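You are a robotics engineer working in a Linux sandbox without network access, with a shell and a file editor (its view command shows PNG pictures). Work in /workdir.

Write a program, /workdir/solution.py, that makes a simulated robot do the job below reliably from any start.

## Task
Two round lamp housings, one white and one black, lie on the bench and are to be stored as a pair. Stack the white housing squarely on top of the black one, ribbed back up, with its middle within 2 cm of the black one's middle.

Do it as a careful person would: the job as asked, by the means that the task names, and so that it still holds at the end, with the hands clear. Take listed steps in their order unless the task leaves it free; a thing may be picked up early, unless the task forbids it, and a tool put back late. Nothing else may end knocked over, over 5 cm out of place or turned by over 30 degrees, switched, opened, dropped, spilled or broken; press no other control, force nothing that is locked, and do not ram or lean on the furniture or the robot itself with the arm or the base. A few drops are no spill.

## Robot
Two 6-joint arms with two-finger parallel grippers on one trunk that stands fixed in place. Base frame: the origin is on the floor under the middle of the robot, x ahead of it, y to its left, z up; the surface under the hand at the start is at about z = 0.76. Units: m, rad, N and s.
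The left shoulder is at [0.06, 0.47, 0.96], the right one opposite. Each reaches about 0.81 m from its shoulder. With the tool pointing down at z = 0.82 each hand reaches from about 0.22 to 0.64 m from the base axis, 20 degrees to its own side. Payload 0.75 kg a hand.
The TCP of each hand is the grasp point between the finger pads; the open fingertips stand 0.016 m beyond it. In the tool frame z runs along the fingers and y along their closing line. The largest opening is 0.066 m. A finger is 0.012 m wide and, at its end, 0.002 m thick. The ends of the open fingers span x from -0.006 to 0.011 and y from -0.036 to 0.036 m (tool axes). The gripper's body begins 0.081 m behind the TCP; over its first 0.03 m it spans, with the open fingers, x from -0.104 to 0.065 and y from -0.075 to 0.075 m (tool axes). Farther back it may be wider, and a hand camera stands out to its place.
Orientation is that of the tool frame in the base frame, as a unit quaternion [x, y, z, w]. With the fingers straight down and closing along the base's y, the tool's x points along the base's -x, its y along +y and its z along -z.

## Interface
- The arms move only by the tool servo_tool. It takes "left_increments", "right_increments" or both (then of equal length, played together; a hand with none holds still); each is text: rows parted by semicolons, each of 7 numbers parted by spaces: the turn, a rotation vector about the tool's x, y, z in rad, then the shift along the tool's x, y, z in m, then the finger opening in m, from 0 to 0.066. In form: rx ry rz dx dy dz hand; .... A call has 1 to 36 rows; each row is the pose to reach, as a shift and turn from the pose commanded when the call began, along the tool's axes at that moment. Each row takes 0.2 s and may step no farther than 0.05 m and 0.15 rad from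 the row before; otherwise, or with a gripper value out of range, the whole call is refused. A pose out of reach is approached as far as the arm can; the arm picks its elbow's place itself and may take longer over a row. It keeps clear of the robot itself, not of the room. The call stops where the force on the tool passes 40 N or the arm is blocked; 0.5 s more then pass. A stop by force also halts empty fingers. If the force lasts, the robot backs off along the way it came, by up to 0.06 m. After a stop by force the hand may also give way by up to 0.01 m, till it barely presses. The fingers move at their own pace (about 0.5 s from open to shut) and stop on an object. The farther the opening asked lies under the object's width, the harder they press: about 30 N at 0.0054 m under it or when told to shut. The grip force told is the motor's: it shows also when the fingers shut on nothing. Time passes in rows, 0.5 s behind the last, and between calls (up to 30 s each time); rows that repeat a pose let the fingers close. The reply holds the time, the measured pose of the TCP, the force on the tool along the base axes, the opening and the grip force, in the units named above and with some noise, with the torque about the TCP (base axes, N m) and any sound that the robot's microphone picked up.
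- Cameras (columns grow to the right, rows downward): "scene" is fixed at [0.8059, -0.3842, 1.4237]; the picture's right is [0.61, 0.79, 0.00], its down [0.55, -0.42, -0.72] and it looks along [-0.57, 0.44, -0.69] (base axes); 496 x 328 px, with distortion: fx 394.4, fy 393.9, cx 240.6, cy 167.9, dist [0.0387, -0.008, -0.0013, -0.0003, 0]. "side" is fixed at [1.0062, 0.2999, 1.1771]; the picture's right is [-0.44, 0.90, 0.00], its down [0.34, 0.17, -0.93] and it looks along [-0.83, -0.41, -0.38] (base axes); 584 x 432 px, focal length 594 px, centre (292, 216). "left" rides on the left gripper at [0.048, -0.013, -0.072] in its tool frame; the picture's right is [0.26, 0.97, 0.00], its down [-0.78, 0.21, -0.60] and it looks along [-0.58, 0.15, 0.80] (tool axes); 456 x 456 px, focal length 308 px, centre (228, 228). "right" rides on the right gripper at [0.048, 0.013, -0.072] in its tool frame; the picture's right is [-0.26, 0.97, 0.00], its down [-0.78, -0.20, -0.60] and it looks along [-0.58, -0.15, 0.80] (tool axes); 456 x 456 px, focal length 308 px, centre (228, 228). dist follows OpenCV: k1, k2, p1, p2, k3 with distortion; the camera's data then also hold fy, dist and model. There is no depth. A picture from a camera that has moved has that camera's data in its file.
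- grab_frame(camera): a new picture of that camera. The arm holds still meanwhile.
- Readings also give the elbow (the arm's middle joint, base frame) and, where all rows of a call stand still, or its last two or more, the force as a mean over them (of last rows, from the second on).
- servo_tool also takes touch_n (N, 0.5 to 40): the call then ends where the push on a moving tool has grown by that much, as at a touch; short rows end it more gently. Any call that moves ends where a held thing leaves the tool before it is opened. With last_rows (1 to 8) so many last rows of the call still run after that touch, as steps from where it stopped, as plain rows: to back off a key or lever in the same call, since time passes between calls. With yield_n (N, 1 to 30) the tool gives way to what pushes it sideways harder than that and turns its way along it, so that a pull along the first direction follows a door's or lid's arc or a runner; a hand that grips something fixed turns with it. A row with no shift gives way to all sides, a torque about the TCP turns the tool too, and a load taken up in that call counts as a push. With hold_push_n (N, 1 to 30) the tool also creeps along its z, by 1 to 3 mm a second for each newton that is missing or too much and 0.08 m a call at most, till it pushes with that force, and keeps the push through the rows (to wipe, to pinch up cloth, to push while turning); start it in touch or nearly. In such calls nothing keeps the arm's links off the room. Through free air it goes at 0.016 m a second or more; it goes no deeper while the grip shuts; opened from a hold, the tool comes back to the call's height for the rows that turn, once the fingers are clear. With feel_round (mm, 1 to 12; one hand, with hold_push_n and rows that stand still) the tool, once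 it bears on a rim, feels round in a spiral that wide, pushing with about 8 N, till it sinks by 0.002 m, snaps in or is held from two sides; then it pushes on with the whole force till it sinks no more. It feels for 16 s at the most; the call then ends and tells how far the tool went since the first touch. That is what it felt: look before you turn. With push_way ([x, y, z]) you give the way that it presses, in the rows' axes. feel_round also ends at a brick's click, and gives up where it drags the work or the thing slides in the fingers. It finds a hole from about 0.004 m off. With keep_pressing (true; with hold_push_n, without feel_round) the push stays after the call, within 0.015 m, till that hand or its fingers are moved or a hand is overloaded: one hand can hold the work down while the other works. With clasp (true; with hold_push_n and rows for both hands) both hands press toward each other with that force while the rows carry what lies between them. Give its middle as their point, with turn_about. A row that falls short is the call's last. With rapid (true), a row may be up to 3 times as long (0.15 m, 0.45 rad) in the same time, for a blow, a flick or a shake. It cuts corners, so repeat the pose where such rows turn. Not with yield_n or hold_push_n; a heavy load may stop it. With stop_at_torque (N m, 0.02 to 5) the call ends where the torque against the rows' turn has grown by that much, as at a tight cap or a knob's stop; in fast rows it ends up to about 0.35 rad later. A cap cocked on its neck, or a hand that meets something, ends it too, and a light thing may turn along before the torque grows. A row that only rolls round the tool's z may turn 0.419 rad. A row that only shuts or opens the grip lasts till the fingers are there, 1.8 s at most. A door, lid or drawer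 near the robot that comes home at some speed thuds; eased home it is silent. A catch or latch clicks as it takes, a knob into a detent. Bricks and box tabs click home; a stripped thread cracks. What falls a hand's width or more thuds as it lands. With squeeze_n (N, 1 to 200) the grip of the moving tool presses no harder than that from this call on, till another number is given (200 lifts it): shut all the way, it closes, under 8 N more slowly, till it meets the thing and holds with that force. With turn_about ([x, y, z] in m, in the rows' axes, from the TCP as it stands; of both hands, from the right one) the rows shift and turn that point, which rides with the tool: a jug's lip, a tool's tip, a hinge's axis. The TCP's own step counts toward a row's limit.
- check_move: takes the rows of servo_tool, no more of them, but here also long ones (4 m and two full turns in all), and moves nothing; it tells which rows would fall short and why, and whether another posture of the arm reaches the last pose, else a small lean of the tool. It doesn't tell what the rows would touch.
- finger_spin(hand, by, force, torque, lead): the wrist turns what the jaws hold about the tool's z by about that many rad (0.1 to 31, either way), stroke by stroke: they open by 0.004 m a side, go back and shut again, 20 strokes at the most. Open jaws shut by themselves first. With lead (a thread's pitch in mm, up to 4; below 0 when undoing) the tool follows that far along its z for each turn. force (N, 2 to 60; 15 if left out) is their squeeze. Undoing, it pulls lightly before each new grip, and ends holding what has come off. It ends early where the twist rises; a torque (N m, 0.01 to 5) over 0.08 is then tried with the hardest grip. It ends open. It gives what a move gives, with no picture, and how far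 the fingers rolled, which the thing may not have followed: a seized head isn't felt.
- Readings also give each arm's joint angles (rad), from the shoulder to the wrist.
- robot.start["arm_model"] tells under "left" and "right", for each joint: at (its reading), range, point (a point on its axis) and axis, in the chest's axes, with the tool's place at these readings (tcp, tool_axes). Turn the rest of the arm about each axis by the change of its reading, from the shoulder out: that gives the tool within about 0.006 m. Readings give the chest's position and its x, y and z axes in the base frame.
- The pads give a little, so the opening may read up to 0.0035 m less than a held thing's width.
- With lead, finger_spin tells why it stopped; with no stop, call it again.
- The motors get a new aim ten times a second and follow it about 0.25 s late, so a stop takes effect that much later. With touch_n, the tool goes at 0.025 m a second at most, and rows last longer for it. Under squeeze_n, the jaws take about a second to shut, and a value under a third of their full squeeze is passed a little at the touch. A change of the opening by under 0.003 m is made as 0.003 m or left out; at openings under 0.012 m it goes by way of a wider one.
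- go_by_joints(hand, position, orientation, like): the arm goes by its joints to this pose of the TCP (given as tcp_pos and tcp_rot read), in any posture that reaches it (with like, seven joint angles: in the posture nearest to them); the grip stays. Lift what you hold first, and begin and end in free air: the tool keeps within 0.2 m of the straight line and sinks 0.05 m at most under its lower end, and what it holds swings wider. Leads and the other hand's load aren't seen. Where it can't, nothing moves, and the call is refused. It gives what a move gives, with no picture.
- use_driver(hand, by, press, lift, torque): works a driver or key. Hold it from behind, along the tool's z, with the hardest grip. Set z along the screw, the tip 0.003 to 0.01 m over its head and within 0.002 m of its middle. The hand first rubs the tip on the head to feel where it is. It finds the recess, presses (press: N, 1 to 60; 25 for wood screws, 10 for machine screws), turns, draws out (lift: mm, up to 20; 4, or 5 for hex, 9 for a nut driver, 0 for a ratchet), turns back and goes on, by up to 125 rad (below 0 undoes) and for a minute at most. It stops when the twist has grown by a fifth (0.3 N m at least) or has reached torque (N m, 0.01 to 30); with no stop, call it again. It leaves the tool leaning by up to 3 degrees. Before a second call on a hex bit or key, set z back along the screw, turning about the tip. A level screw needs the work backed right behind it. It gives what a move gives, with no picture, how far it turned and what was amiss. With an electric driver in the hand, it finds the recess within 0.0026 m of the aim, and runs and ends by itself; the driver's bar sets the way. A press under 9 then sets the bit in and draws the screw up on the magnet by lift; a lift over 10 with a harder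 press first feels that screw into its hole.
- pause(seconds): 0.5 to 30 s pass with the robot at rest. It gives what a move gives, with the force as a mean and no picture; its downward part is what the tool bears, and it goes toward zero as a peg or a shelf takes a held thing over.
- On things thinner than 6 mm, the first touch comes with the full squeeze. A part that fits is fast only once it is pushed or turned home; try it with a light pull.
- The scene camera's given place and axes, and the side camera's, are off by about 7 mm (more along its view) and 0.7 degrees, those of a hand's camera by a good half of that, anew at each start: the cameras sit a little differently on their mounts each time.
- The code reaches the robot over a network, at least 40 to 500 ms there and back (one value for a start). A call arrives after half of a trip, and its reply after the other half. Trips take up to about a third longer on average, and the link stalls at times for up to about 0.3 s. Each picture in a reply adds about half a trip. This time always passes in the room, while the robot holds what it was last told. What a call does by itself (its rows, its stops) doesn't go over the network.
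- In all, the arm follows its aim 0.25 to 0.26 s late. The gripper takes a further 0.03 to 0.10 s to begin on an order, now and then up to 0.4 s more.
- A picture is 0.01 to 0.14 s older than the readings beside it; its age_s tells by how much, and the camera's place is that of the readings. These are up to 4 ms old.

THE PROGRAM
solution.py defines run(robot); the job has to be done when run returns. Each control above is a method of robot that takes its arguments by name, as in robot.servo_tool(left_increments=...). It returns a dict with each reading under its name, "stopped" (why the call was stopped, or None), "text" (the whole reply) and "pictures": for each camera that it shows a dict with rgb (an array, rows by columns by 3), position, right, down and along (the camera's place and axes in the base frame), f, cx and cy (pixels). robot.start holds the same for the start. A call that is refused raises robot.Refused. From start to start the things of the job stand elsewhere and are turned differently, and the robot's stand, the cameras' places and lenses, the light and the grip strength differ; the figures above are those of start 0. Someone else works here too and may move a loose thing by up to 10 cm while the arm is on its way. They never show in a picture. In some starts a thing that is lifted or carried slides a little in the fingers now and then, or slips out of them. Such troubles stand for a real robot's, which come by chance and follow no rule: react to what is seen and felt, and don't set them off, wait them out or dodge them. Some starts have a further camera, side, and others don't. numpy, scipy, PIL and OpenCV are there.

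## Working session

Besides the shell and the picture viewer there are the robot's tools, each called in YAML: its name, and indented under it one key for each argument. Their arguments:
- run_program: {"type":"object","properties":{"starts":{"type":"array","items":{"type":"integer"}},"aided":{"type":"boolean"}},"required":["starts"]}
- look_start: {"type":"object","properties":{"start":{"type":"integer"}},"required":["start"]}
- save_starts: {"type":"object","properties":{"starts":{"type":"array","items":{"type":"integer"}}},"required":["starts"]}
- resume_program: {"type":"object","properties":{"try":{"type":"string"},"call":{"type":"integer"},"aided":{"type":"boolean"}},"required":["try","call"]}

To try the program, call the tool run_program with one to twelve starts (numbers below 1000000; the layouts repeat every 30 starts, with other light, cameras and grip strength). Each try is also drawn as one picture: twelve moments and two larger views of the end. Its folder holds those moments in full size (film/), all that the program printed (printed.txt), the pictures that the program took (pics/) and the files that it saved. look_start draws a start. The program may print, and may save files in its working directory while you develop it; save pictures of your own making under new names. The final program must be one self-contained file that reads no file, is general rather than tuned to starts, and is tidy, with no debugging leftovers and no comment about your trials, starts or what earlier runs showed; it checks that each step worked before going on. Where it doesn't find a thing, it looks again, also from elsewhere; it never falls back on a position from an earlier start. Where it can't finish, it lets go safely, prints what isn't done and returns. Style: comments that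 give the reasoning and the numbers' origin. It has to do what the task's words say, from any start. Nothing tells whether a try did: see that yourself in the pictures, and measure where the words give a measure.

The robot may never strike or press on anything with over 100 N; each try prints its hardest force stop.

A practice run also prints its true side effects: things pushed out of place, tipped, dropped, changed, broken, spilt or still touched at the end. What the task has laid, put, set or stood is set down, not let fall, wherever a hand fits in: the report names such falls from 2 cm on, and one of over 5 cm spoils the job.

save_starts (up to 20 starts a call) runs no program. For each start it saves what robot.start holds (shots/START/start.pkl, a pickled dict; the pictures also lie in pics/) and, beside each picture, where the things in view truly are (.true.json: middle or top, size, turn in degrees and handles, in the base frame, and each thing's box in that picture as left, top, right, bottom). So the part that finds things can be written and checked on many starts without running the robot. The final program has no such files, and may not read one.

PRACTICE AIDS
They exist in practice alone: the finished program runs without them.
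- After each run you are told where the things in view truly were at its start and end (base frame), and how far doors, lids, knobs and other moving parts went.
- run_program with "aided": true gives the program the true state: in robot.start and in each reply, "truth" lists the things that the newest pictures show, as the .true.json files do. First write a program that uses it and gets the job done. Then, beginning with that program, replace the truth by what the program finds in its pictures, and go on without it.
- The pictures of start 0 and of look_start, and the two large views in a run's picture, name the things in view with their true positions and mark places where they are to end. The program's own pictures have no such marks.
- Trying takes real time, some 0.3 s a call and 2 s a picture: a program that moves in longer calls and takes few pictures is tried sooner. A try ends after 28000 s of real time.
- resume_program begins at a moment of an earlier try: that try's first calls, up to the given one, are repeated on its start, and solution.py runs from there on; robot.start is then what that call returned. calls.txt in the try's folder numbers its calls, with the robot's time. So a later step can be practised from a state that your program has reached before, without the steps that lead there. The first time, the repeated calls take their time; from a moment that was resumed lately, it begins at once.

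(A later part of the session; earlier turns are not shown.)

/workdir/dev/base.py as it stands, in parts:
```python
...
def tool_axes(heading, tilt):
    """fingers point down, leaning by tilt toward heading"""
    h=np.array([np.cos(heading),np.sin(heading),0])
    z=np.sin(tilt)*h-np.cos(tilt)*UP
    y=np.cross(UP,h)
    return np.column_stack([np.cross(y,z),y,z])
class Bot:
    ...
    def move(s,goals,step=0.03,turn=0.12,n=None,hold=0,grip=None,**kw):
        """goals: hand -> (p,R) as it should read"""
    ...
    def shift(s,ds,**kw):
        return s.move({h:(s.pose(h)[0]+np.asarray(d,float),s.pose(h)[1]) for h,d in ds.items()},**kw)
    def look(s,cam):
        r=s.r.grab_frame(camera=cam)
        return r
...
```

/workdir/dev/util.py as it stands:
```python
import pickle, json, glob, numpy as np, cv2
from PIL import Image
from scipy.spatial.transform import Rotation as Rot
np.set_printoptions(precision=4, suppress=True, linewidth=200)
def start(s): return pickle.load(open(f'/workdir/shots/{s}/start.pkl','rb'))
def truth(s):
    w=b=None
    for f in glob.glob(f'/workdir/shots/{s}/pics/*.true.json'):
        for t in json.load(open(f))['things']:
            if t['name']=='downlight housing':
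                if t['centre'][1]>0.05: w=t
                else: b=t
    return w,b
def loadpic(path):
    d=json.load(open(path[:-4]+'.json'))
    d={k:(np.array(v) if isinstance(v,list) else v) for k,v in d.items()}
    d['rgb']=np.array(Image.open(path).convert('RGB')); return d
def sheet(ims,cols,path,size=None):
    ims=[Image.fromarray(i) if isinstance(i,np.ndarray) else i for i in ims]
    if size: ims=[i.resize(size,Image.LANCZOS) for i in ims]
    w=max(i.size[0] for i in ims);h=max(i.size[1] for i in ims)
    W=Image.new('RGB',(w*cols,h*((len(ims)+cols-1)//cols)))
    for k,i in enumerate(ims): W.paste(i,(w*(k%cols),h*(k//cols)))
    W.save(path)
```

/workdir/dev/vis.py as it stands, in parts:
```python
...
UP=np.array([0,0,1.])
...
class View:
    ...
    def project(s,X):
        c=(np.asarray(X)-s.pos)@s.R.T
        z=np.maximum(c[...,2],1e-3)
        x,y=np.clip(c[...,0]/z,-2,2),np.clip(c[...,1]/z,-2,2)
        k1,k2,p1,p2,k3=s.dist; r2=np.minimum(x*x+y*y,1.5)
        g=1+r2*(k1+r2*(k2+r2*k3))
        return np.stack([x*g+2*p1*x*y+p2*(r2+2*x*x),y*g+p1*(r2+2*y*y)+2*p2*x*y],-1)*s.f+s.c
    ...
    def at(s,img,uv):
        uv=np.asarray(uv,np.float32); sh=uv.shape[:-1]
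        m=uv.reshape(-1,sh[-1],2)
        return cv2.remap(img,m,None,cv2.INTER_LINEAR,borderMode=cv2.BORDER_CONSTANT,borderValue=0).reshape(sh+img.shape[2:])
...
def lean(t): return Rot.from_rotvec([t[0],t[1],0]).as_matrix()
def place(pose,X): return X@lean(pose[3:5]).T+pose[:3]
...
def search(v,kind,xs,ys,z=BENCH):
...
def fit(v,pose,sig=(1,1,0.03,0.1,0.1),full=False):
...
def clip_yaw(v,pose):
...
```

```bash
cd /workdir/dev && cat > t8.py <<'E'
from util import *
from vis import *
c=[]
for s in range(30):
    d=start(s); w,b=truth(s); v=View(d['pictures']['side'])
    to=v.pos-w['centre']; a=np.degrees(np.arctan2(to[1],to[0]))
    c.append((abs((a-140)%180-90),s,np.linalg.norm(to),np.degrees(np.arcsin(to[2]/np.linalg.norm(to)))))
c.sort(); print(np.array(c[:8]))
ims=[]
for _,s,_,_ in c[:4]:
    d=start(s); w,b=truth(s); v=View(d['pictures']['side'])
    o=fit(v,np.r_[w['centre'][:2],0.761]); pose=o['pose']
    to=v.pos-w['centre']
    for ang in (140,-40):
        e=np.array([np.cos(np.radians(ang)),np.sin(np.radians(ang)),0]); t=np.cross(UP,e); t*=np.sign(t@to)
        r,z=np.meshgrid(np.arange(0.05,0.1,0.0001),np.arange(0.047,-0.003,-0.0001))
        X=r[...,None]*e+z[...,None]*UP+0.007*t
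        im=cv2.remap(v.rgb,v.project(place(pose,X)).astype(np.float32),None,cv2.INTER_CUBIC)
        im=(255*(im/255.)**0.7).astype(np.uint8)
        for k in range(0,500,100): cv2.line(im,(k,0),(k,500),(255,0,0),1); cv2.line(im,(0,k+70),(500,k+70),(255,0,0),1)
        ims.append(im)
sheet(ims,4,'tmp.png')
E
python3 t8.py
```

```text
[[ 0.2032 12.      1.015  29.6678]
 [ 3.2737 21.      1.0366 32.1553]
 [ 3.3993 22.      0.6346 28.501 ]
 [13.9768 11.      0.6818 27.4526]
 [16.4001  5.      0.6841 40.1291]
 [16.9334 23.      0.7123 35.6819]
 [19.704  18.      0.6908 28.9025]
 [20.0114 14.      0.6751 37.5345]]
```

View /workdir/dev/tmp.png

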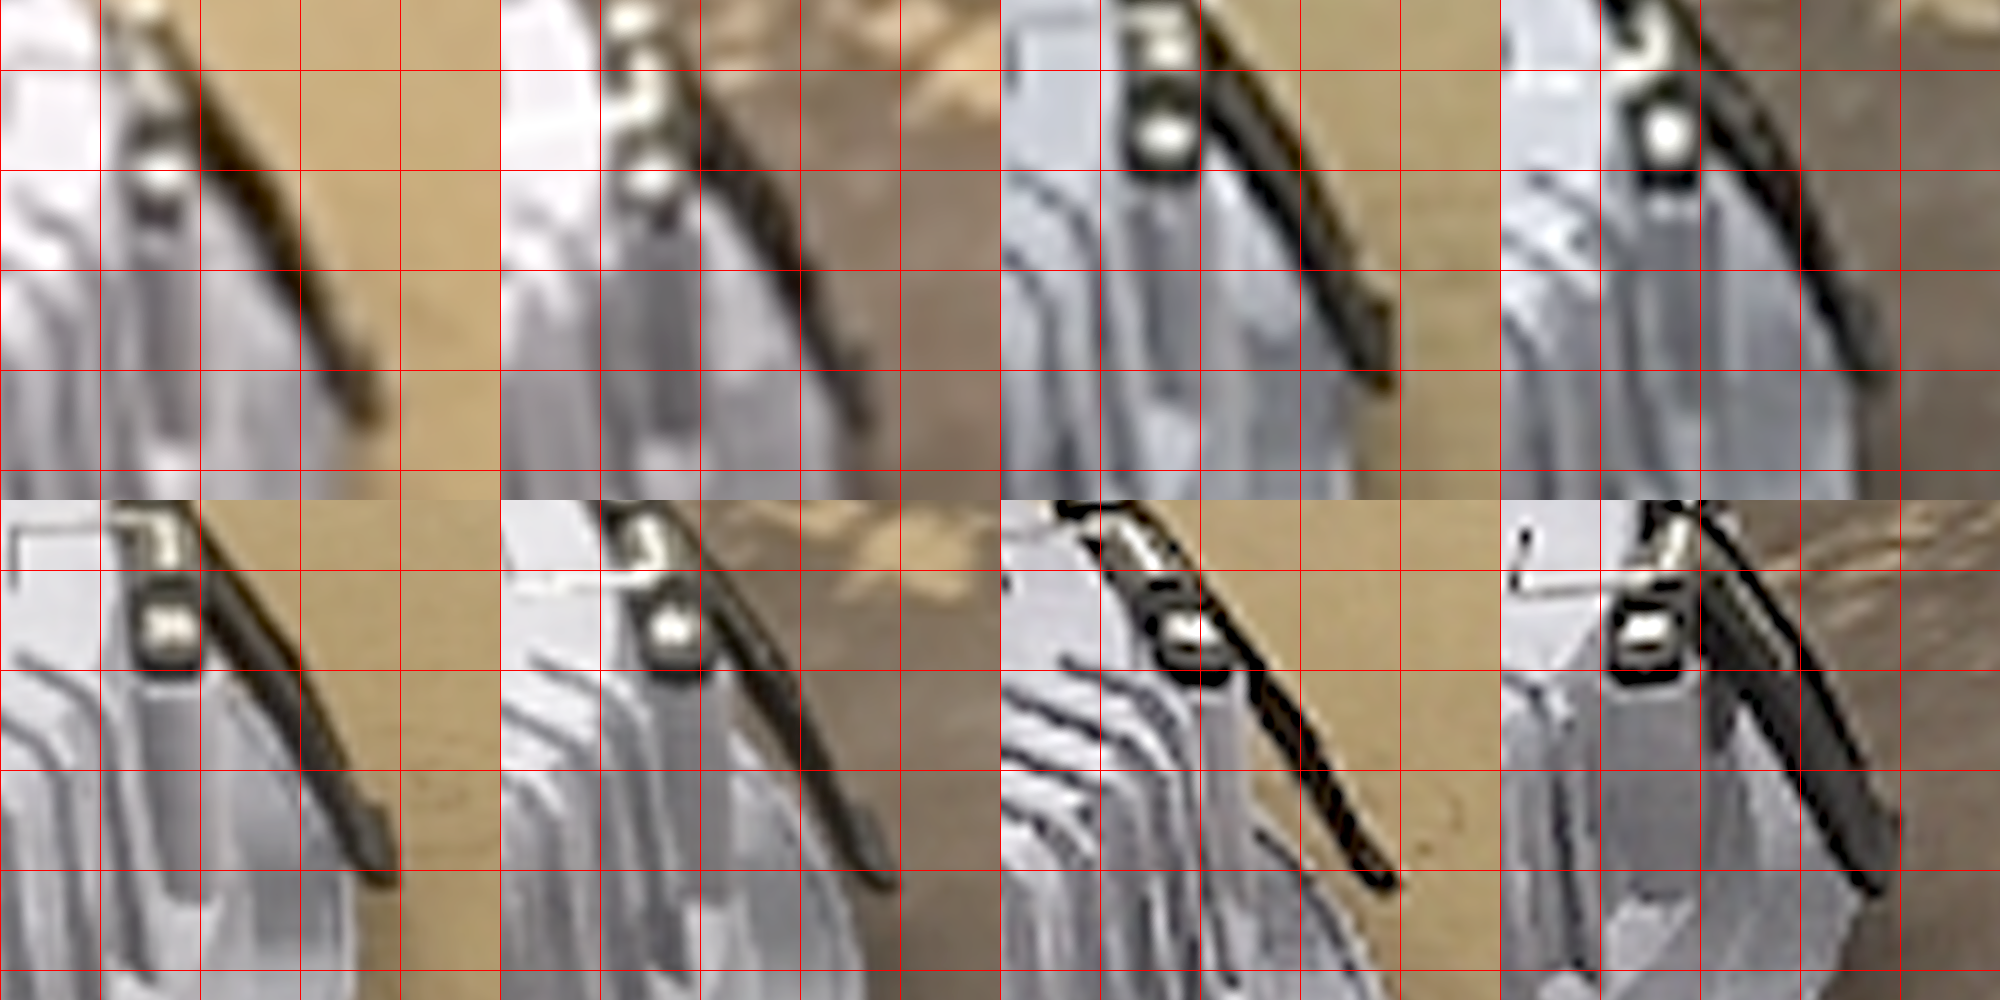

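```bash
cd /workdir/dev && cat >> vis.py <<'E'
FINGER=np.array([[0.0169,0.0205,-0.025],[0.0087,0.0022,0.016],[0.0087,-0.0002,0.016],[-0.001,-0.0002,0.016],[-0.0208,0.0052,-0.04]])
def finger_pts(w):
    A=[];B=[];side=[]
    for s in (-1,1):
        m=(FINGER+[0,w/2,0])*[1,s,1]
        for a,b,n in [(0,1,14),(2,3,5),(3,4,20)]:
            for t in np.linspace(0.12,0.88,n) if n<10 else np.linspace(0.03,0.97,n):
                A.append(m[a]+(m[b]-m[a])*t);B.append(m[b]-m[a]);side.append(s)
    return np.array(A),np.array(B),np.array(side)
def calibrate(pic,p0,R0,w):
    v=View(pic); v.pos=R0.T@(v.pos-p0); v.R=v.R@R0
    A,B,side=finger_pts(w); red=v.im[...,0]
    u=v.project(A); d=v.project(A+B*0.01)-u; n=np.c_[d[:,1],-d[:,0]]*-side[:,None]; n/=np.linalg.norm(n,axis=1)[:,None]
    G=np.stack(np.meshgrid(np.arange(-13,13.1,1),np.arange(-13,13.1,1),np.arange(-15,15.1,3)),-1).reshape(-1,3)*1e-3@v.R
    U=v.project(A[None]-G[:,None]); a,b=v.at(red,U-4*n),v.at(red,U+4*n)
    t=G[np.argmax((np.clip((b-a-15)/30,0,1)*(a>0)*(a<85)).mean(1))]
    for reach in (8,4):
        u=v.project(A-t); st=np.arange(-reach-1,reach+1.01,0.5)
        ww=v.at(red,u[:,None]+st[None,:,None]*n[:,None]); g=ww[:,4:]-ww[:,:-4]
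        k=np.argmax(g,1); i=np.arange(len(k)); ok=(g[i,k]>15)&(ww.min(1)>0)&(ww[i,k]<90)
        q=u+st[2:-2][k][:,None]*n
        r=least_squares(lambda t:np.sum((v.project(A-t)-q)*n,1)[ok],t,loss='cauchy',x_scale=1e-3); t=r.x
    good=(np.abs(r.fun)<1.5).sum()/len(A)
    v.pos=v.pos+t
    m=np.zeros(red.shape,np.uint8)
    for s in (-1,1):
        f=(FINGER+[0,w/2,0])*[1,s,1]; u=v.project(f)
        a=u[1]+(u[0]-u[1])*5; b=u[3]+(u[4]-u[3])*5
        cv2.fillPoly(m,[np.round([a,u[1],u[2],u[3],b]).astype(np.int32)],1)
    return v.R@t,1-cv2.dilate(m,np.ones((7,7))).astype(np.float32),good
E
cat > lib2.py <<'E'
def wrap(a): return (a+np.pi)%(2*np.pi)-np.pi
TIP=np.array([0.004,0,0.016])
def rel(pose,ang,r,z,tilt):
    L=lean(pose[3:5]); R=L@tool_axes(ang+np.pi,tilt)
    return pose[:3]+L@np.array([r*np.cos(ang),r*np.sin(ang),z])-R@TIP, R
def tip_in(b,h,pose,ang):
    p,R=b.pose(h); L=lean(pose[3:5])@Rot.from_rotvec(ang*UP).as_matrix()
    z=L.T@R[:,2]
    return (L.T@(p+R@TIP-pose[:3])*1000).round(1), round(np.degrees(np.arctan2(-z[0],-z[2])),1)
def setup(b):
    b.cal={}
    for h in ('left','right'):
        b.cal[h]=calibrate(b.st['pictures'][h],*b.pose(h),b.st[h+'_width']); print(h,b.cal[h][0],b.cal[h][2])
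def view(b,h):
    v=View(b.look(h)['pictures'][h])
    if h in b.cal: v.pos=v.pos+v.R.T@b.cal[h][0]; v.clear=b.cal[h][1]
    return v
def see(b,h,guess,ang=0,kind='white',tag=''):
    v=view(b,h)
    p,sc=search(v,kind,guess[0]+np.arange(-0.06,0.06,0.005),guess[1]+np.arange(-0.06,0.06,0.005),guess[2])
    o=fit(v,p); yaw,ys=clip_yaw(v,o['pose'])
    yaw=ang+wrap(2*(yaw-ang))/2
    print(tag,'see',h,o['pose'][:3],np.degrees(o['pose'][3:]).round(1),'sc %.2f seen %.2f'%(sc,o['seen']),o['hole'] is not None,'yaw %.1f %.2f'%(np.degrees(yaw),ys))
    return o['pose'],yaw
def goto(b,h,g,tol=0.0015,tries=5,**kw):
    for k in range(tries):
        b.move({h:g},hold=1,**kw)
        e=g[0]-b.pose(h)[0]
        if np.linalg.norm(e)<tol: break
    print('   goto',k+1,(e*1000).round(1))
def white(r):
    w=[t for t in r['truth'] if t['name']!='spring clip' and abs(t['centre'][1]-BLACK[1])+abs(t['centre'][2]-0.78)>0.012]
    return w[0] if w else None
def tw(b,tag):
    w=white(b.st); h='left'
    p,R=b.pose(h)
    print(tag,'t',b.st['time'],w and (w['centre'],'yaw',w['yaw'],'tilt',w['tilt'],w['foot_top_z']),'| tcp',p,'tilt %.1f'%np.degrees(np.arccos(-R[2,2])),'w',b.st[h+'_width'],'g',b.st[h+'_grasp_force'],'F',b.st[h+'_ft_force'],b.st['stopped'] or '')
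E
cat > e3.py <<'E'
def run(robot):
    global BLACK
    b=Bot(robot); setup(b)
    T=sorted([t for t in robot.start['truth'] if t['name']!='spring clip'],key=lambda t:t['centre'][1]); BLACK=T[0]['centre']; w=T[1]
    pose=np.r_[w['centre'][:2],0.76,0,0]; ang=np.radians(w['yaw'])
    for tilt,r,z in [(15,0.079,0.009),(30,0.079,0.009),(42,0.079,0.009),(30,0.083,0.009),(30,0.079,0.015),(5,0.083,0.009)]:
        print('=====',tilt,r,z)
        tilt=np.radians(tilt)
        b.move({'left':rel(pose,ang,0.10,0.08,tilt)},hold=2)
        pose,ang=see(b,'left',pose,ang)
        goto(b,'left',rel(pose,ang,r+0.008,z+0.04,tilt),tol=0.003)
        pose,ang=see(b,'left',pose,ang)
        goto(b,'left',rel(pose,ang,r,z,tilt),step=0.01)
        print('tip',tip_in(b,'left',pose,ang)); tw(b,'in')
        b.look('left')
        b.shift({'left':[0,0,0]},grip={'left':0.0},hold=5,squeeze_n=200); tw(b,'shut')
        p0,R0=b.pose('left')
        g=(p0+[0,0,0.035],Rot.from_rotvec(-np.radians(8)*R0[:,1]).as_matrix()@R0)
        goto(b,'left',g,step=0.005,tol=0.004,tries=2); tw(b,'lift')
        for sq in (22,16,12,8):
            b.shift({'left':[0,0,0]},hold=5,squeeze_n=sq); tw(b,'sq%d'%sq)
            w=white(b.st)
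            if w['foot_top_z'][0]<0.763: break
        goto(b,'left',(p0+[0,0,0.002],R0),step=0.005,tol=0.003,tries=2); tw(b,'down')
        b.shift({'left':[0,0,0]},grip={'left':0.066},hold=4,squeeze_n=200); tw(b,'open')
        b.shift({'left':-0.05*b.pose('left')[1][:,2]},step=0.015); tw(b,'away')
E
cat base.py vis.py lib2.py e3.py > ../solution.py
```

```text
(no output)
```

run_program:
  starts: [0]
  aided: true

```text
start 0: the program ran to its end; ended at 137 s after 104 calls; force stops 0; side effects: none; picture: runs/005_start0/film.png
truly, at the start (base frame, m): downlight housing middle [0.468, 0.122, 0.781], turned 140.0 degrees; downlight housing middle [0.38, -0.169, 0.78], turned 100.0 degrees; spring clip middle [0.408, 0.173, 0.785], turned to -0.0 degrees (shut 0.0, open 145.0); spring clip middle [0.367, -0.091, 0.783], turned to -0.0 degrees (shut 0.0, open 145.0); spring clip middle [0.393, -0.247, 0.783], turned to -0.0 degrees (shut 0.0, open 145.0); spring clip middle [0.529, 0.071, 0.783], turned to -0.0 degrees (shut 0.0, open 145.0)
truly, at the end (base frame, m): downlight housing middle [0.52, 0.116, 0.781], turned 134.0 degrees; downlight housing middle [0.38, -0.169, 0.78], turned 100.0 degrees; spring clip middle [0.465, 0.173, 0.784], turned to -0.0 degrees (shut 0.0, open 145.0); spring clip middle [0.575, 0.059, 0.783], turned to -0.0 degrees (shut 0.0, open 145.0); spring clip middle [0.367, -0.091, 0.783], turned to -0.0 degrees (shut 0.0, open 145.0); spring clip middle [0.393, -0.247, 0.783], turned to -0.0 degrees (shut 0.0, open 145.0)
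truly, parts that move: spring clip turns from 0 (shut) to 145 (open) degrees: -0 at the start, -0 to -0 on the way, -0 at the end; spring clip turns from 0 (shut) to 145 (open) degrees: -0 at the start, -0 to -0 on the way, -0 at the end; spring clip turns from 0 (shut) to 145 (open) degrees: -0 at the start, -0 to -0 on the way, -0 at the end; spring clip turns from 0 (shut) to 145 (open) degrees: -0 at the start, -0 to -0 on the way, -0 at the end; spring clip turns from 0 (shut) to 145 (open) degrees: -0 at the start, -0 to -0 on the way, -0 at the end; spring clip turns from 0 (shut) to 145 (open) degrees: -0 at the start, -0 to -0 on the way, -0 at the end; spring clip turns from 0 (shut) to 145 (open) degrees: -0 at the start, -0 to -0 on the way, -0 at the end; spring clip turns from 0 (shut) to 145 (open) degrees: -0 at the start, -0 to -0 on the way, -0 at the end
8 w 0.0126 g 30.0 F [-6.8, 7.6, 3.9] 
   goto 2 [3.8 1.  0.3]
lift t 106.3 ([0.483, 0.104, 0.829], 'yaw', 142.0, 'tilt', 9, [0.796, 0.862]) | tcp [0.4178 0.1568 0.8271] tilt 41.1 w 0.0126 g 30.0 F [10.9, -10.5, -9.5] 
sq22 t 108.1 ([0.484, 0.105, 0.827], 'yaw', 142.0, 'tilt', 7, [0.797, 0.858]) | tcp [0.4186 0.1573 0.8274] tilt 41.4 w 0.0127 g 18.7 F [9.7, -7.8, -9.7] 
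sq16 t 110.0 ([0.483, 0.107, 0.799], 'yaw', 142.0, 'tilt', 13, [0.759, 0.839]) | tcp [0.4185 0.1578 0.8279] tilt 41.3 w 0.0129 g 15.4 F [4.4, -5.9, -10.0] 
   goto 2 [-0.5  1.5 -3.2]
down t 113.6 ([0.489, 0.1, 0.781], 'yaw', 140.0, 'tilt', 1, [0.76, 0.802]) | tcp [0.4221 0.1563 0.7976] tilt 31.6 w 0.013 g 15.6 F [-9.2, 9.0, 3.9] 
open t 115.6 ([0.489, 0.1, 0.781], 'yaw', 140.0, 'tilt', 1, [0.76, 0.802]) | tcp [0.4229 0.1575 0.7963] tilt 31.4 w 0.0659 g 0.1 F [-4.0, 5.4, 5.4] 
away t 117.0 ([0.489, 0.1, 0.781], 'yaw', 140.0, 'tilt', 1, [0.76, 0.802]) | tcp [0.4043 0.1737 0.8272] tilt 30.5 w 0.0659 g 0.2 F [10.2, -8.4, -8.6] 
===== 5 0.083 0.009
 see left [0.4932 0.1035 0.7624] [-1.  -0.1] sc 0.76 seen 0.51 True yaw 143.0 0.41
   goto 1 [-0.2 -1.4  0.4]
 see left [0.4928 0.1034 0.7624] [-1.  -0.4] sc 0.70 seen 0.35 True yaw 144.0 0.41
   goto 1 [-0.9  0.6  0.3]
tip (array([82. , -0.1,  8.7]), np.float64(4.7))
in t 122.2 ([0.489, 0.1, 0.781], 'yaw', 140.0, 'tilt', 1, [0.76, 0.802]) | tcp [0.4285 0.1504 0.7862] tilt 5.6 w 0.0659 g 0.0 F [-10.9, 9.5, 4.4] 
shut t 124.4 ([0.49, 0.099, 0.781], 'yaw', 140.0, 'tilt', 1, [0.76, 0.802]) | tcp [0.4295 0.1492 0.7862] tilt 6.1 w 0.0318 g 30.1 F [-5.3, 5.9, 2.8] 
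   goto 2 [0.9 0.9 0.1]
lift t 128.4 ([0.489, 0.097, 0.826], 'yaw', 140.0, 'tilt', 6, [0.796, 0.855]) | tcp [0.4286 0.1483 0.8211] tilt 14.0 w 0.0318 g 30.6 F [12.2, -10.6, -9.7] 
sq22 t 129.5 ([0.507, 0.108, 0.781], 'yaw', 147.0, 'tilt', 1, [0.76, 0.802]) | tcp [0.4297 0.1478 0.8241] tilt 14.4 w 0.0048 g 0.1 F [5.5, -4.6, 1.2] stopped in row 3 (left hand): the held thing left the tool; the commanded pose is now the measured one
   goto 2 [-0.3  1.3 -4.7]
down t 133.1 ([0.508, 0.107, 0.781], 'yaw', 147.0, 'tilt', 0, [0.761, 0.801]) | tcp [0.4298 0.1479 0.7929] tilt 6.4 w 0.0 g 12.7 F [-13.4, 10.8, 7.9] 
open t 135.1 ([0.52, 0.116, 0.781], 'yaw', 134.0, 'tilt', 0, [0.76, 0.802]) | tcp [0.4296 0.1483 0.7888] tilt 6.2 w 0.0657 g 0.0 F [-4.7, 3.1, 6.7] 
away t 136.5 ([0.52, 0.116, 0.781], 'yaw', 134.0, 'tilt', 0, [0.76, 0.802]) | tcp [0.4229 0.1545 0.819 ] tilt 4.5 w 0.0657 g 0.2 F [5.3, -5.4, -7.8]
```

```bash
cd /workdir; cat $(ls -d runs/* | tail -1)/printed.txt | cut -c1-200
```

```text
left [-0.0005 -0.001  -0.0041] 0.9487179487179487
right [-0.0023 -0.0031 -0.0018] 0.8589743589743589
===== 15 0.079 0.009
 see left [0.4713 0.1247 0.7628] [-1.6  0.2] sc 0.78 seen 0.57 True yaw 142.0 0.40
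   goto 2 [ 1.3 -0.5  2.1]
 see left [0.4719 0.1251 0.7629] [-1.9 -0.2] sc 0.67 seen 0.47 False yaw 144.0 0.45
   goto 2 [-0.9  0.4 -0.1]
tip (array([78.1, -0.2,  9.1]), np.float64(15.0))
in t 7.9 ([0.468, 0.122, 0.781], 'yaw', 140.0, 'tilt', 1, [0.76, 0.803]) | tcp [0.4085 0.1721 0.7867] tilt 16.3 w 0.0659 g 0.0 F [-9.5, 8.2, 4.6] 
shut t 10.3 ([0.471, 0.119, 0.781], 'yaw', 140.0, 'tilt', 0, [0.76, 0.802]) | tcp [0.4088 0.1717 0.7865] tilt 16.4 w 0.0126 g 29.7 F [-8.7, 6.5, 4.8] 
   goto 2 [ 0.6  0.6 -0.6]
lift t 14.3 ([0.471, 0.12, 0.798], 'yaw', 141.0, 'tilt', 13, [0.759, 0.837]) | tcp [0.4082 0.1711 0.8221] tilt 24.4 w 0.0126 g 29.5 F [12.1, -10.4, -6.8] 
sq22 t 16.1 ([0.471, 0.12, 0.798], 'yaw', 141.0, 'tilt', 13, [0.759, 0.838]) | tcp [0.408  0.171  0.8225] tilt 24.6 w 0.0127 g 19.0 F [6.0, -6.3, -8.9] 
   goto 2 [-1.8  0.8 -3.4]
down t 19.7 ([0.476, 0.116, 0.781], 'yaw', 140.0, 'tilt', 0, [0.76, 0.802]) | tcp [0.4106 0.1709 0.7919] tilt 16.7 w 0.0129 g 18.4 F [-9.6, 8.0, 5.0] 
open t 21.5 ([0.477, 0.116, 0.781], 'yaw', 140.0, 'tilt', 1, [0.76, 0.802]) | tcp [0.4098 0.1712 0.7898] tilt 16.3 w 0.0658 g 0.0 F [-8.7, 6.9, 3.0] 
away t 22.9 ([0.477, 0.116, 0.781], 'yaw', 140.0, 'tilt', 1, [0.76, 0.802]) | tcp [0.3998 0.1808 0.825 ] tilt 15.2 w 0.0658 g 0.0 F [10.8, -9.3, -6.7] 
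===== 30 0.079 0.009
 see left [0.4796 0.1191 0.7636] [-2.6  0.3] sc 0.73 seen 0.73 False yaw 143.0 0.44
   goto 2 [-1.   1.2 -0.7]
 see left [0.4797 0.1187 0.7636] [-2.8  0.1] sc 0.73 seen 0.67 False yaw 144.0 0.44
   goto 5 [0.7 0.1 0.7]
tip (array([79.6,  0.4,  8.3]), np.float64(29.9))
in t 33.1 ([0.477, 0.116, 0.781], 'yaw', 140.0, 'tilt', 1, [0.76, 0.802]) | tcp [0.4114 0.1689 0.7854] tilt 31.6 w 0.0658 g 0.1 F [0.8, -2.0, 1.0] 
shut t 35.5 ([0.476, 0.116, 0.781], 'yaw', 141.0, 'tilt', 0, [0.761, 0.802]) | tcp [0.4109 0.1688 0.7851] tilt 31.5 w 0.0126 g 29.8 F [0.4, -0.6, 1.8] 
   goto 2 [ 0.6 -0.9  0.2]
lift t 40.3 ([0.477, 0.116, 0.81], 'yaw', 142.0, 'tilt', 4, [0.783, 0.838]) | tcp [0.4103 0.1697 0.8199] tilt 39.6 w 0.0126 g 30.1 F [11.6, -8.8, -10.4] 
sq22 t 42.1 ([0.476, 0.116, 0.799], 'yaw', 142.0, 'tilt', 13, [0.759, 0.838]) | tcp [0.4106 0.1694 0.8211] tilt 39.9 w 0.0127 g 18.9 F [9.4, -8.4, -7.6] 
   goto 2 [-2.4  1.  -3.8]
down t 46.1 ([0.483, 0.112, 0.781], 'yaw', 142.0, 'tilt', 0, [0.76, 0.802]) | tcp [0.4133 0.1678 0.7909] tilt 31.6 w 0.0129 g 18.4 F [-8.4, 7.5, 6.8] 
open t 48.1 ([0.483, 0.112, 0.781], 'yaw', 142.0, 'tilt', 1, [0.76, 0.802]) | tcp [0.4124 0.1681 0.7892] tilt 31.3 w 0.0659 g 0.1 F [-7.2, 5.1, 4.3] 
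away t 49.5 ([0.483, 0.112, 0.781], 'yaw', 142.0, 'tilt', 1, [0.76, 0.802]) | tcp [0.3939 0.1848 0.8198] tilt 30.1 w 0.0659 g 0.0 F [10.2, -7.8, -8.4] 
===== 42 0.079 0.009
 see left [0.4863 0.1152 0.7639] [-3.1 -0. ] sc 0.69 seen 0.66 False yaw 144.0 0.44
   goto 5 [ 15.9  -9.6 -12.7]
 see left [0.4862 0.1148 0.7634] [-3.1 -0.1] sc 0.68 seen 0.68 False yaw 144.0 0.45
   goto 5 [ 19.3 -15.2 -54.5]
tip (array([103.5,   1.5,  63.4]), np.float64(35.5))
in t 59.4 ([0.483, 0.112, 0.781], 'yaw', 142.0, 'tilt', 1, [0.76, 0.802]) | tcp [0.3967 0.1822 0.8386] tilt 37.4 w 0.0659 g 0.0 F [-8.8, 7.1, 5.6] 
shut t 61.7 ([0.483, 0.112, 0.781], 'yaw', 142.0, 'tilt', 1, [0.76, 0.802]) | tcp [0.3972 0.1819 0.8389] tilt 37.5 w 0.0 g 22.0 F [-7.0, 4.7, 5.4] 
   goto 2 [-0.2  0.1 34.8]
lift t 63.7 ([0.483, 0.112, 0.781], 'yaw', 142.0, 'tilt', 1, [0.76, 0.802]) | tcp [0.3974 0.1818 0.8391] tilt 37.5 w 0.0 g 22.0 F [5.6, -3.6, -5.4] 
sq22 t 65.5 ([0.483, 0.112, 0.781], 'yaw', 142.0, 'tilt', 1, [0.76, 0.802]) | tcp [0.3975 0.1817 0.8394] tilt 37.7 w 0.0 g 22.0 F [5.6, -6.6, -4.8] 
   goto 1 [-0.5 -0.1  1.1]
down t 66.5 ([0.483, 0.112, 0.781], 'yaw', 142.0, 'tilt', 1, [0.76, 0.802]) | tcp [0.3977 0.182  0.8398] tilt 37.7 w 0.0 g 21.8 F [10.2, -8.3, -7.6] 
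open t 68.5 ([0.483, 0.112, 0.781], 'yaw', 142.0, 'tilt', 1, [0.76, 0.802]) | tcp [0.3977 0.1822 0.84  ] tilt 37.8 w 0.0659 g 0.0 F [6.1, -3.4, -5.3] 
away t 70.0 ([0.483, 0.112, 0.781], 'yaw', 142.0, 'tilt', 1, [0.76, 0.802]) | tcp [0.3753 0.1999 0.8812] tilt 37.8 w 0.0659 g 0.0 F [8.5, -9.0, -7.1] 
===== 30 0.083 0.009
 see left [0.4861 0.1138 0.7635] [-2.7  0.3] sc 0.77 seen 0.76 False yaw 144.0 0.43
   goto 1 [ 0.8 -1.3  0.2]
 see left [0.4863 0.1148 0.7635] [-2.8 -0.2] sc 0.68 seen 0.59 False yaw 145.0 0.45
   goto 5 [1.4 0.5 1.4]
tip (array([83.9,  1.2,  7.6]), np.float64(29.9))
in t 79.0 ([0.483, 0.112, 0.781], 'yaw', 142.0, 'tilt', 1, [0.76, 0.802]) | tcp [0.4131 0.1657 0.7843] tilt 31.7 w 0.0659 g 0.0 F [-0.5, -0.1, 0.7] 
shut t 81.3 ([0.483, 0.112, 0.781], 'yaw', 142.0, 'tilt', 0, [0.761, 0.801]) | tcp [0.4127 0.1667 0.7838] tilt 31.4 w 0.0126 g 30.6 F [-1.7, 2.0, 2.8] 
   goto 2 [ 3.6 -0.8  0.7]
lift t 85.1 ([0.481, 0.113, 0.816], 'yaw', 143.0, 'tilt', 1, [0.793, 0.838]) | tcp [0.4091 0.1675 0.8181] tilt 41.0 w 0.0126 g 29.8 F [10.2, -9.7, -9.2] 
sq22 t 86.9 ([0.48, 0.111, 0.798], 'yaw', 142.0, 'tilt', 12, [0.759, 0.836]) | tcp [0.4097 0.1675 0.8193] tilt 41.4 w 0.0129 g 19.1 F [9.9, -9.4, -9.5] 
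   goto 2 [-0.8  1.9 -2.6]
down t 90.7 ([0.486, 0.105, 0.781], 'yaw', 141.0, 'tilt', 1, [0.76, 0.802]) | tcp [0.4135 0.1648 0.7884] tilt 32.0 w 0.0129 g 18.1 F [-7.1, 9.6, 7.0] 
open t 92.7 ([0.486, 0.105, 0.781], 'yaw', 141.0, 'tilt', 1, [0.76, 0.802]) | tcp [0.4129 0.1652 0.7866] tilt 31.1 w 0.0659 g 0.0 F [-7.7, 7.2, 5.6] 
away t 94.1 ([0.486, 0.105, 0.781], 'yaw', 141.0, 'tilt', 1, [0.76, 0.802]) | tcp [0.3946 0.1821 0.8189] tilt 30.2 w 0.0659 g 0.2 F [9.0, -10.0, -9.4] 
===== 30 0.079 0.015
 see left [0.4891 0.1084 0.7639] [-2.7  0.3] sc 0.74 seen 0.63 False yaw 145.0 0.43
   goto 2 [-1.   0.2 -1. ]
 see left [0.4886 0.1077 0.7635] [-2.7 -0. ] sc 0.75 seen 0.66 False yaw 144.0 0.45
   goto 1 [-0.1  0.1 -0.3]
tip (array([78.8,  0. , 15.3]), np.float64(30.2))
in t 99.9 ([0.486, 0.105, 0.781], 'yaw', 141.0, 'tilt', 1, [0.76, 0.802]) | tcp [0.4211 0.1581 0.7923] tilt 31.8 w 0.0659 g 0.0 F [-7.2, 7.4, 6.5] 
shut t 102.3 ([0.486, 0.105, 0.781], 'yaw', 141.0, 'tilt', 1, [0.76, 0.802]) | tcp [0.4216 0.1578 0.7924] tilt 31.8 w 0.0126 g 30.0 F [-6.8, 7.6, 3.9] 
   goto 2 [3.8 1.  0.3]
lift t 106.3 ([0.483, 0.104, 0.829], 'yaw', 142.0, 'tilt', 9, [0.796, 0.862]) | tcp [0.4178 0.1568 0.8271] tilt 41.1 w 0.0126 g 30.0 F [10.9, -10.5, -9.5] 
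sq22 t 108.1 ([0.484, 0.105, 0.827], 'yaw', 142.0, 'tilt', 7, [0.797, 0.858]) | tcp [0.4186 0.1573 0.8274] tilt 41.4 w 0.0127 g 18.7 F [9.7, -7.8, -9.7] 
sq16 t 110.0 ([0.483, 0.107, 0.799], 'yaw', 142.0, 'tilt', 13, [0.759, 0.839]) | tcp [0.4185 0.1578 0.8279] tilt 41.3 w 0.0129 g 15.4 F [4.4, -5.9, -10.0] 
   goto 2 [-0.5  1.5 -3.2]
down t 113.6 ([0.489, 0.1, 0.781], 'yaw', 140.0, 'tilt', 1, [0.76, 0.802]) | tcp [0.4221 0.1563 0.7976] tilt 31.6 w 0.013 g 15.6 F [-9.2, 9.0, 3.9] 
open t 115.6 ([0.489, 0.1, 0.781], 'yaw', 140.0, 'tilt', 1, [0.76, 0.802]) | tcp [0.4229 0.1575 0.7963] tilt 31.4 w 0.0659 g 0.1 F [-4.0, 5.4, 5.4] 
away t 117.0 ([0.489, 0.1, 0.781], 'yaw', 140.0, 'tilt', 1, [0.76, 0.802]) | tcp [0.4043 0.1737 0.8272] tilt 30.5 w 0.0659 g 0.2 F [10.2, -8.4, -8.6] 
===== 5 0.083 0.009
 see left [0.4932 0.1035 0.7624] [-1.  -0.1] sc 0.76 seen 0.51 True yaw 143.0 0.41
   goto 1 [-0.2 -1.4  0.4]
 see left [0.4928 0.1034 0.7624] [-1.  -0.4] sc 0.70 seen 0.35 True yaw 144.0 0.41
   goto 1 [-0.9  0.6  0.3]
tip (array([82. , -0.1,  8.7]), np.float64(4.7))
in t 122.2 ([0.489, 0.1, 0.781], 'yaw', 140.0, 'tilt', 1, [0.76, 0.802]) | tcp [0.4285 0.1504 0.7862] tilt 5.6 w 0.0659 g 0.0 F [-10.9, 9.5, 4.4] 
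shut t 124.4 ([0.49, 0.099, 0.781], 'yaw', 140.0, 'tilt', 1, [0.76, 0.802]) | tcp [0.4295 0.1492 0.7862] tilt 6.1 w 0.0318 g 30.1 F [-5.3, 5.9, 2.8] 
   goto 2 [0.9 0.9 0.1]
lift t 128.4 ([0.489, 0.097, 0.826], 'yaw', 140.0, 'tilt', 6, [0.796, 0.855]) | tcp [0.4286 0.1483 0.8211] tilt 14.0 w 0.0318 g 30.6 F [12.2, -10.6, -9.7] 
sq22 t 129.5 ([0.507, 0.108, 0.781], 'yaw', 147.0, 'tilt', 1, [0.76, 0.802]) | tcp [0.4297 0.1478 0.8241] tilt 14.4 w 0.0048 g 0.1 F [5.5, -4.6, 1.2] stopped in row 3 (left hand): the held thing left 
   goto 2 [-0.3  1.3 -4.7]
down t 133.1 ([0.508, 0.107, 0.781], 'yaw', 147.0, 'tilt', 0, [0.761, 0.801]) | tcp [0.4298 0.1479 0.7929] tilt 6.4 w 0.0 g 12.7 F [-13.4, 10.8, 7.9] 
open t 135.1 ([0.52, 0.116, 0.781], 'yaw', 134.0, 'tilt', 0, [0.76, 0.802]) | tcp [0.4296 0.1483 0.7888] tilt 6.2 w 0.0657 g 0.0 F [-4.7, 3.1, 6.7] 
away t 136.5 ([0.52, 0.116, 0.781], 'yaw', 134.0, 'tilt', 0, [0.76, 0.802]) | tcp [0.4229 0.1545 0.819 ] tilt 4.5 w 0.0657 g 0.2 F [5.3, -5.4, -7.8] 
```

```bash
cd /workdir/dev && cat > t9.py <<'E'
from util import *
from base import tool_axes,UP
import itertools
SH={'left':np.array([0.06,0.47,0.96]),'right':np.array([0.06,-0.47,0.96])}
L1,L2,L3=0.3058,0.30,0.2
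def posture(h,p,z):
    w=p-L3*z-SH[h]; d=np.linalg.norm(w,axis=-1); r=np.hypot(w[...,0],w[...,1])
    a=np.arctan2(w[...,2],r)-np.arccos(np.clip((d*d+L2*L2-L1*L1)/(2*d*L2),-1,1))
    f=np.stack([np.cos(a)*w[...,0]/r,np.cos(a)*w[...,1]/r,np.sin(a)],-1)
    n=np.stack([np.sin(a)*w[...,0]/r,np.sin(a)*w[...,1]/r,-np.cos(a)],-1)
    bend=np.degrees(np.arccos(np.sum(f*z,-1))); s=np.cross(f,n)
    roll=np.degrees(np.arctan2(np.sum(s*z,-1),np.sum(n*z,-1)))
    return d,bend,roll
print('stall',posture('left',np.array([0.3967,0.1822,0.8386]),tool_axes(np.radians(-36),np.radians(37.4))[:,2]))
d=start(0); print(posture('left',np.array(d['left_tcp_pos']),np.array([-0.008,0.008,-1])),d['left_joint angles'])
def grasp(c,ang,tilt):
    R=tool_axes(ang+np.pi,tilt); return c+np.array([0.08*np.cos(ang),0.08*np.sin(ang),0.013])-R@[0.004,0,0.016],R[:,2]
def marg(h,cs,ang,tilt):
    p,z=grasp(cs,ang,tilt); d,b,r=posture(h,p,z)
    return np.minimum((0.6-d.max(-1))/0.04,(b.min(-1)-10)/20),d.max(-1),b.min(-1),np.abs(r).max(-1)
for s in range(30):
    w,b=truth(s); B=np.r_[b['centre'][:2],0.76]; Wo=np.array(w['centre'])
    phi=np.radians(np.arange(40,150,5)); W=B+0.225*np.c_[np.cos(phi),np.sin(phi),0*phi]
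    W=W[W[:,0]>=min(B[0],Wo[0])-0.001]
    cs=np.stack([W,W+[0,0,0.055],(W+B)/2+[0,0,0.055],W*0+B+[0,0,0.055]],1)
    best=None
    for u in range(60,145,5):
        ml=[marg('left',cs,np.radians(u),np.radians(t)) for t in (20,25,30,35,40,45)]
        mr=[marg('right',cs,np.radians(u+180),np.radians(t)) for t in (20,25,30)]
        for i in range(len(W)):
            a=np.argmax([m[0][i] for m in ml]); c=np.argmax([m[0][i] for m in mr]); m=min(ml[a][0][i],mr[c][0][i])
            if best is None or m>best[0]: best=(m,u,W[i][:2].round(3),20+5*a,np.round([x[i] for x in ml[a][1:]],3),20+5*c,np.round([x[i] for x in mr[c][1:]],3))
    print(s,B[:2],'%.2f'%best[0],*best[1:])
E
python3 t9.py
```

```text
stall (np.float64(0.3241598612745627), np.float64(3.879516746189505), np.float64(76.8553383523441))
(np.float64(0.49083270062211626), np.float64(84.05121039515306), np.float64(-0.07035433508479295)) [0.894, 0.237, 0.0, 1.449, 0.002, 1.468, 0.892]
0 [ 0.38  -0.169] 1.45 85 [0.475 0.035] 45 [ 0.533 40.294 60.95 ] 20 [ 0.541 39.075 27.633]
1 [ 0.352 -0.109] 1.35 90 [0.41  0.108] 20 [ 0.524 37.299 28.889] 25 [ 0.544 36.995 35.844]
2 [ 0.367 -0.106] 1.38 90 [0.425 0.111] 20 [ 0.53  39.045 28.131] 30 [ 0.542 37.632 44.987]
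3 [ 0.464 -0.082] 0.76 75 [0.464 0.143] 45 [ 0.569 62.573 52.563] 30 [ 0.565 34.562 38.161]
4 [ 0.465 -0.178] 1.05 100 [0.465 0.047] 45 [ 0.558 31.501 80.17 ] 30 [ 0.554 55.195 35.797]
5 [ 0.322 -0.139] 1.44 95 [0.494 0.006] 20 [ 0.531 49.913 19.476] 30 [ 0.54  38.801 47.316]
6 [ 0.399 -0.067] 1.20 85 [0.399 0.158] 35 [ 0.493 42.769 55.566] 30 [ 0.552 35.719 41.608]
7 [ 0.472 -0.17 ] 0.90 100 [0.472 0.055] 45 [ 0.557 32.421 78.785] 30 [ 0.564 57.216 35.507]
8 [ 0.37  -0.048] 1.12 85 [0.37  0.177] 35 [ 0.459 39.728 58.628] 30 [ 0.552 32.404 42.141]
9 [ 0.347 -0.154] 1.53 95 [0.476 0.03 ] 25 [ 0.536 41.582 29.575] 30 [ 0.539 41.82  45.304]
10 [ 0.352 -0.061] 1.22 90 [0.372 0.163] 30 [ 0.457 34.367 55.539] 30 [ 0.549 34.885 43.877]
11 [ 0.458 -0.191] 0.91 100 [0.478 0.033] 45 [ 0.564 31.677 76.958] 30 [ 0.556 56.515 36.006]
12 [ 0.451 -0.13 ] 1.29 90 [0.451 0.095] 45 [ 0.539 42.348 69.261] 30 [ 0.549 46.045 39.446]
13 [ 0.446 -0.106] 1.21 80 [0.446 0.119] 45 [ 0.552 53.934 58.995] 30 [ 0.543 37.299 41.059]
14 [ 0.314 -0.169] 1.61 100 [ 0.486 -0.024] 25 [ 0.529 42.241 24.017] 30 [ 0.532 43.412 45.23 ]
15 [ 0.367 -0.169] 1.53 90 [0.496 0.015] 35 [ 0.537 41.397 44.315] 30 [ 0.533 40.613 45.904]
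16 [ 0.364 -0.166] 1.51 90 [0.509 0.006] 35 [ 0.533 40.658 42.469] 30 [ 0.538 40.182 46.157]
17 [ 0.331 -0.067] 1.24 85 [0.331 0.158] 35 [ 0.446 35.545 65.749] 20 [ 0.548 34.795 22.908]
18 [ 0.404 -0.082] 1.33 85 [0.404 0.143] 40 [ 0.497 42.748 62.114] 30 [ 0.543 36.531 42.194]
19 [ 0.412 -0.098] 1.38 85 [0.412 0.127] 40 [ 0.513 44.183 61.655] 30 [ 0.536 37.573 42.447]
20 [ 0.437 -0.167] 1.27 95 [0.457 0.057] 45 [ 0.543 35.477 74.98 ] 30 [ 0.54  49.105 39.054]
21 [ 0.452 -0.157] 1.31 95 [0.452 0.068] 45 [ 0.545 36.294 75.848] 30 [ 0.543 49.149 38.162]
22 [ 0.433 -0.193] 1.00 95 [0.51  0.018] 45 [ 0.56  37.432 64.386] 30 [ 0.56  51.68  39.077]
23 [ 0.469 -0.138] 1.06 90 [0.469 0.087] 45 [ 0.557 44.417 66.747] 30 [ 0.556 48.27  38.408]
24 [ 0.401 -0.054] 1.08 80 [0.401 0.171] 40 [ 0.491 47.644 56.23 ] 30 [ 0.556 31.596 40.449]
25 [ 0.369 -0.191] 1.42 90 [ 0.514 -0.019] 40 [ 0.543 38.437 48.846] 30 [ 0.529 42.117 45.477]
26 [ 0.456 -0.131] 1.21 90 [0.456 0.094] 45 [ 0.543 43.132 68.532] 30 [ 0.551 46.674 39.133]
27 [ 0.465 -0.154] 1.12 95 [0.465 0.071] 45 [ 0.552 37.784 73.437] 30 [ 0.555 51.679 37.396]
28 [ 0.411 -0.229] 0.84 100 [ 0.524 -0.034] 45 [ 0.566 32.384 62.076] 30 [ 0.56  55.148 37.528]
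29 [ 0.392 -0.111] 1.41 85 [0.392 0.114] 40 [ 0.508 41.86  64.924] 20 [ 0.544 39.92  24.727]
```

```bash
cd /workdir/dev && cat > e4.py <<'E'
SH={'left':np.array([0.06,0.47,0.96]),'right':np.array([0.06,-0.47,0.96])}
L1,L2,L3=0.3058,0.30,0.2
def posture(h,p,z):
    w=p-L3*z-SH[h]; d=np.linalg.norm(w,axis=-1); r=np.hypot(w[...,0],w[...,1])
    a=np.arctan2(w[...,2],r)-np.arccos(np.clip((d*d+L2*L2-L1*L1)/(2*d*L2),-1,1))
    f=np.stack([np.cos(a)*w[...,0]/r,np.cos(a)*w[...,1]/r,np.sin(a)],-1)
    return d,np.degrees(np.arccos(np.sum(f*z,-1)))
def marg(h,cs,ang,tilt):
    R=tool_axes(ang+np.pi,tilt); p=cs+np.array([0.08*np.cos(ang),0.08*np.sin(ang),0.014])-R@TIP
    d,b=posture(h,p,R[:,2])
    return np.minimum(np.minimum((0.6-d.max(-1))/0.04,(b.min(-1)-10)/20),1)-0.01*abs(np.degrees(tilt)-25)
def plan(Wo,B):
    phi=np.radians(np.arange(40,150,5)); W=B+0.225*np.c_[np.cos(phi),np.sin(phi),0*phi]
    W=W[W[:,0]>=min(B[0],Wo[0])-0.001]
    cs=np.stack([W,W+[0,0,0.055],(W+B)/2+[0,0,0.055],W*0+B+[0,0,0.055]],1); best=None
    TL,TR=np.radians([20,25,30,35,40,45]),np.radians([20,25,30])
    for u in np.radians(np.arange(60,145,5)):
        ml=np.array([marg('left',cs,u,t) for t in TL]); mr=np.array([marg('right',cs,u+np.pi,t) for t in TR])
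        m=np.minimum(ml.max(0),mr.max(0))+0.2*(ml.max(0)+mr.max(0)); i=np.argmax(m)
        if best is None or m[i]>best[0]: best=(m[i],W[i],u,{'left':TL[ml[:,i].argmax()],'right':TR[mr[:,i].argmax()]})
    return best
def gotos(b,g,tol=0.0015,tries=4,**kw):
    for k in range(tries):
        b.move(g,hold=1,**kw)
        e={h:g[h][0]-b.pose(h)[0] for h in g}
        if b.st['stopped']: print('STOP',b.st['stopped'])
        if max(np.linalg.norm(x) for x in e.values())<tol: break
    print('   goto',k+1,{h:(x*1000).round(1) for h,x in e.items()})
def tw2(b,tag):
    print(tag,'t',b.st['time'],[(t['centre'],t['yaw'],t['tilt'],t['foot_top_z']) if 'yaw' in t else t['now'] for t in b.st['truth']])
    for h in ('left','right'): print('     ',h,b.pose(h)[0],b.st[h+'_width'],b.st[h+'_grasp_force'],b.st[h+'_ft_force'],b.st[h+'_joint angles'])
def run(robot):
    global BLACK
    b=Bot(robot); setup(b)
    T=sorted([t for t in robot.start['truth'] if t['name']!='spring clip'],key=lambda t:t['centre'][1]); BLACK=T[0]['centre']; w=T[1]
    B=np.r_[BLACK[:2],0.76]
    pose=np.r_[w['centre'][:2],0.76,0,0]; ang=np.radians(w['yaw'])
    m,W,u,tilts=plan(pose[:3],B); print('plan',m,W,np.degrees(u),tilts)
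    tilt=max(np.radians([15,20,25,30,35]),key=lambda t:min(marg('left',pose[None,:3],ang,t),marg('left',W[None],u,t))); print(np.degrees(tilt))
    U={'left':u,'right':u+np.pi}
    b.move({'left':rel(pose,ang,0.10,0.10,tilt),'right':rel(np.r_[B,0,0],U['right'],0.10,0.13,tilts['right'])},hold=2)
    Br,_=see(b,'right',B,kind='black')
    pose,ang=see(b,'left',pose,ang)
    goto(b,'left',rel(pose,ang,0.088,0.055,tilt),tol=0.004)
    pose,ang=see(b,'left',pose,ang)
    goto(b,'left',rel(pose,ang,0.080,0.014,tilt),step=0.01)
    b.shift({'left':[0,0,0]},grip={'left':0.0},hold=3); tw2(b,'shut')
    pitch=np.radians(3)
    goto(b,'left',rel(pose,ang,0.080,0.029,tilt+pitch),step=0.005,tol=0.004,tries=2); tw2(b,'lift')
    dest=np.r_[W[:2],pose[2:]]
    goto(b,'left',rel(dest,u,0.080,0.029,tilt+pitch),step=0.015,turn=0.06,tol=0.005,tries=2); tw2(b,'moved')
    goto(b,'left',rel(dest,u,0.080,0.012,tilt),step=0.005,tol=0.004,tries=2); tw2(b,'down')
    b.shift({'left':[0,0,0]},grip={'left':0.066},hold=3); tw2(b,'open')
    b.move({'left':rel(dest,u,0.10,0.08,tilt)},step=0.015); tw2(b,'away')
    b.move({h:rel(dest,U[h],0.10,0.10,tilts[h]) for h in U},hold=2)
    P={h:see(b,h,dest,U[h]) for h in U}
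    gotos(b,{h:rel(*P[h],0.085,0.06,tilts[h]) for h in U},tol=0.004)
    P={h:see(b,h,*P[h]) for h in U}
    b.look('scene');b.look('side')
    gotos(b,{h:rel(*P[h],0.080,0.014,tilts[h]) for h in U},step=0.01); tw2(b,'in')
    b.shift({h:[0,0,0] for h in U},grip={h:0.0 for h in U},hold=3); tw2(b,'shut')
    G={h:b.pose(h) for h in U}
    b.look('left');b.look('right');b.look('scene');b.look('side')
    off=lambda d:{h:(G[h][0]+d,G[h][1]) for h in U}
    gotos(b,off(0.055*UP),step=0.008,tol=0.004,tries=2); tw2(b,'lift')
    d=np.r_[(Br[:3]-P['right'][0][:3])[:2],0]
    gotos(b,off(0.055*UP+d/2),step=0.012,tol=0.004,tries=1); tw2(b,'half')
    b.look('left');b.look('right');b.look('scene')
    gotos(b,off(0.055*UP+d),step=0.012,tol=0.004,tries=2); tw2(b,'over')
    b.look('left');b.look('right');b.look('scene');b.look('side'); tw2(b,'over')
    for z in (0.044,0.038,0.032):
        gotos(b,off(z*UP+d),step=0.005,tol=0.003,tries=1); tw2(b,'down')
    b.look('left');b.look('right')
    b.shift({h:[0,0,0] for h in U},grip={h:0.066 for h in U},hold=3); tw2(b,'open')
    b.look('left');b.look('right')
    b.shift({h:-0.09*b.pose(h)[1][:,2] for h in U},step=0.015); tw2(b,'away')
    b.look('left');b.look('right');b.look('scene');b.look('side')
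E
cat base.py vis.py lib2.py e4.py > ../solution.py
```

```text
(no output)
```

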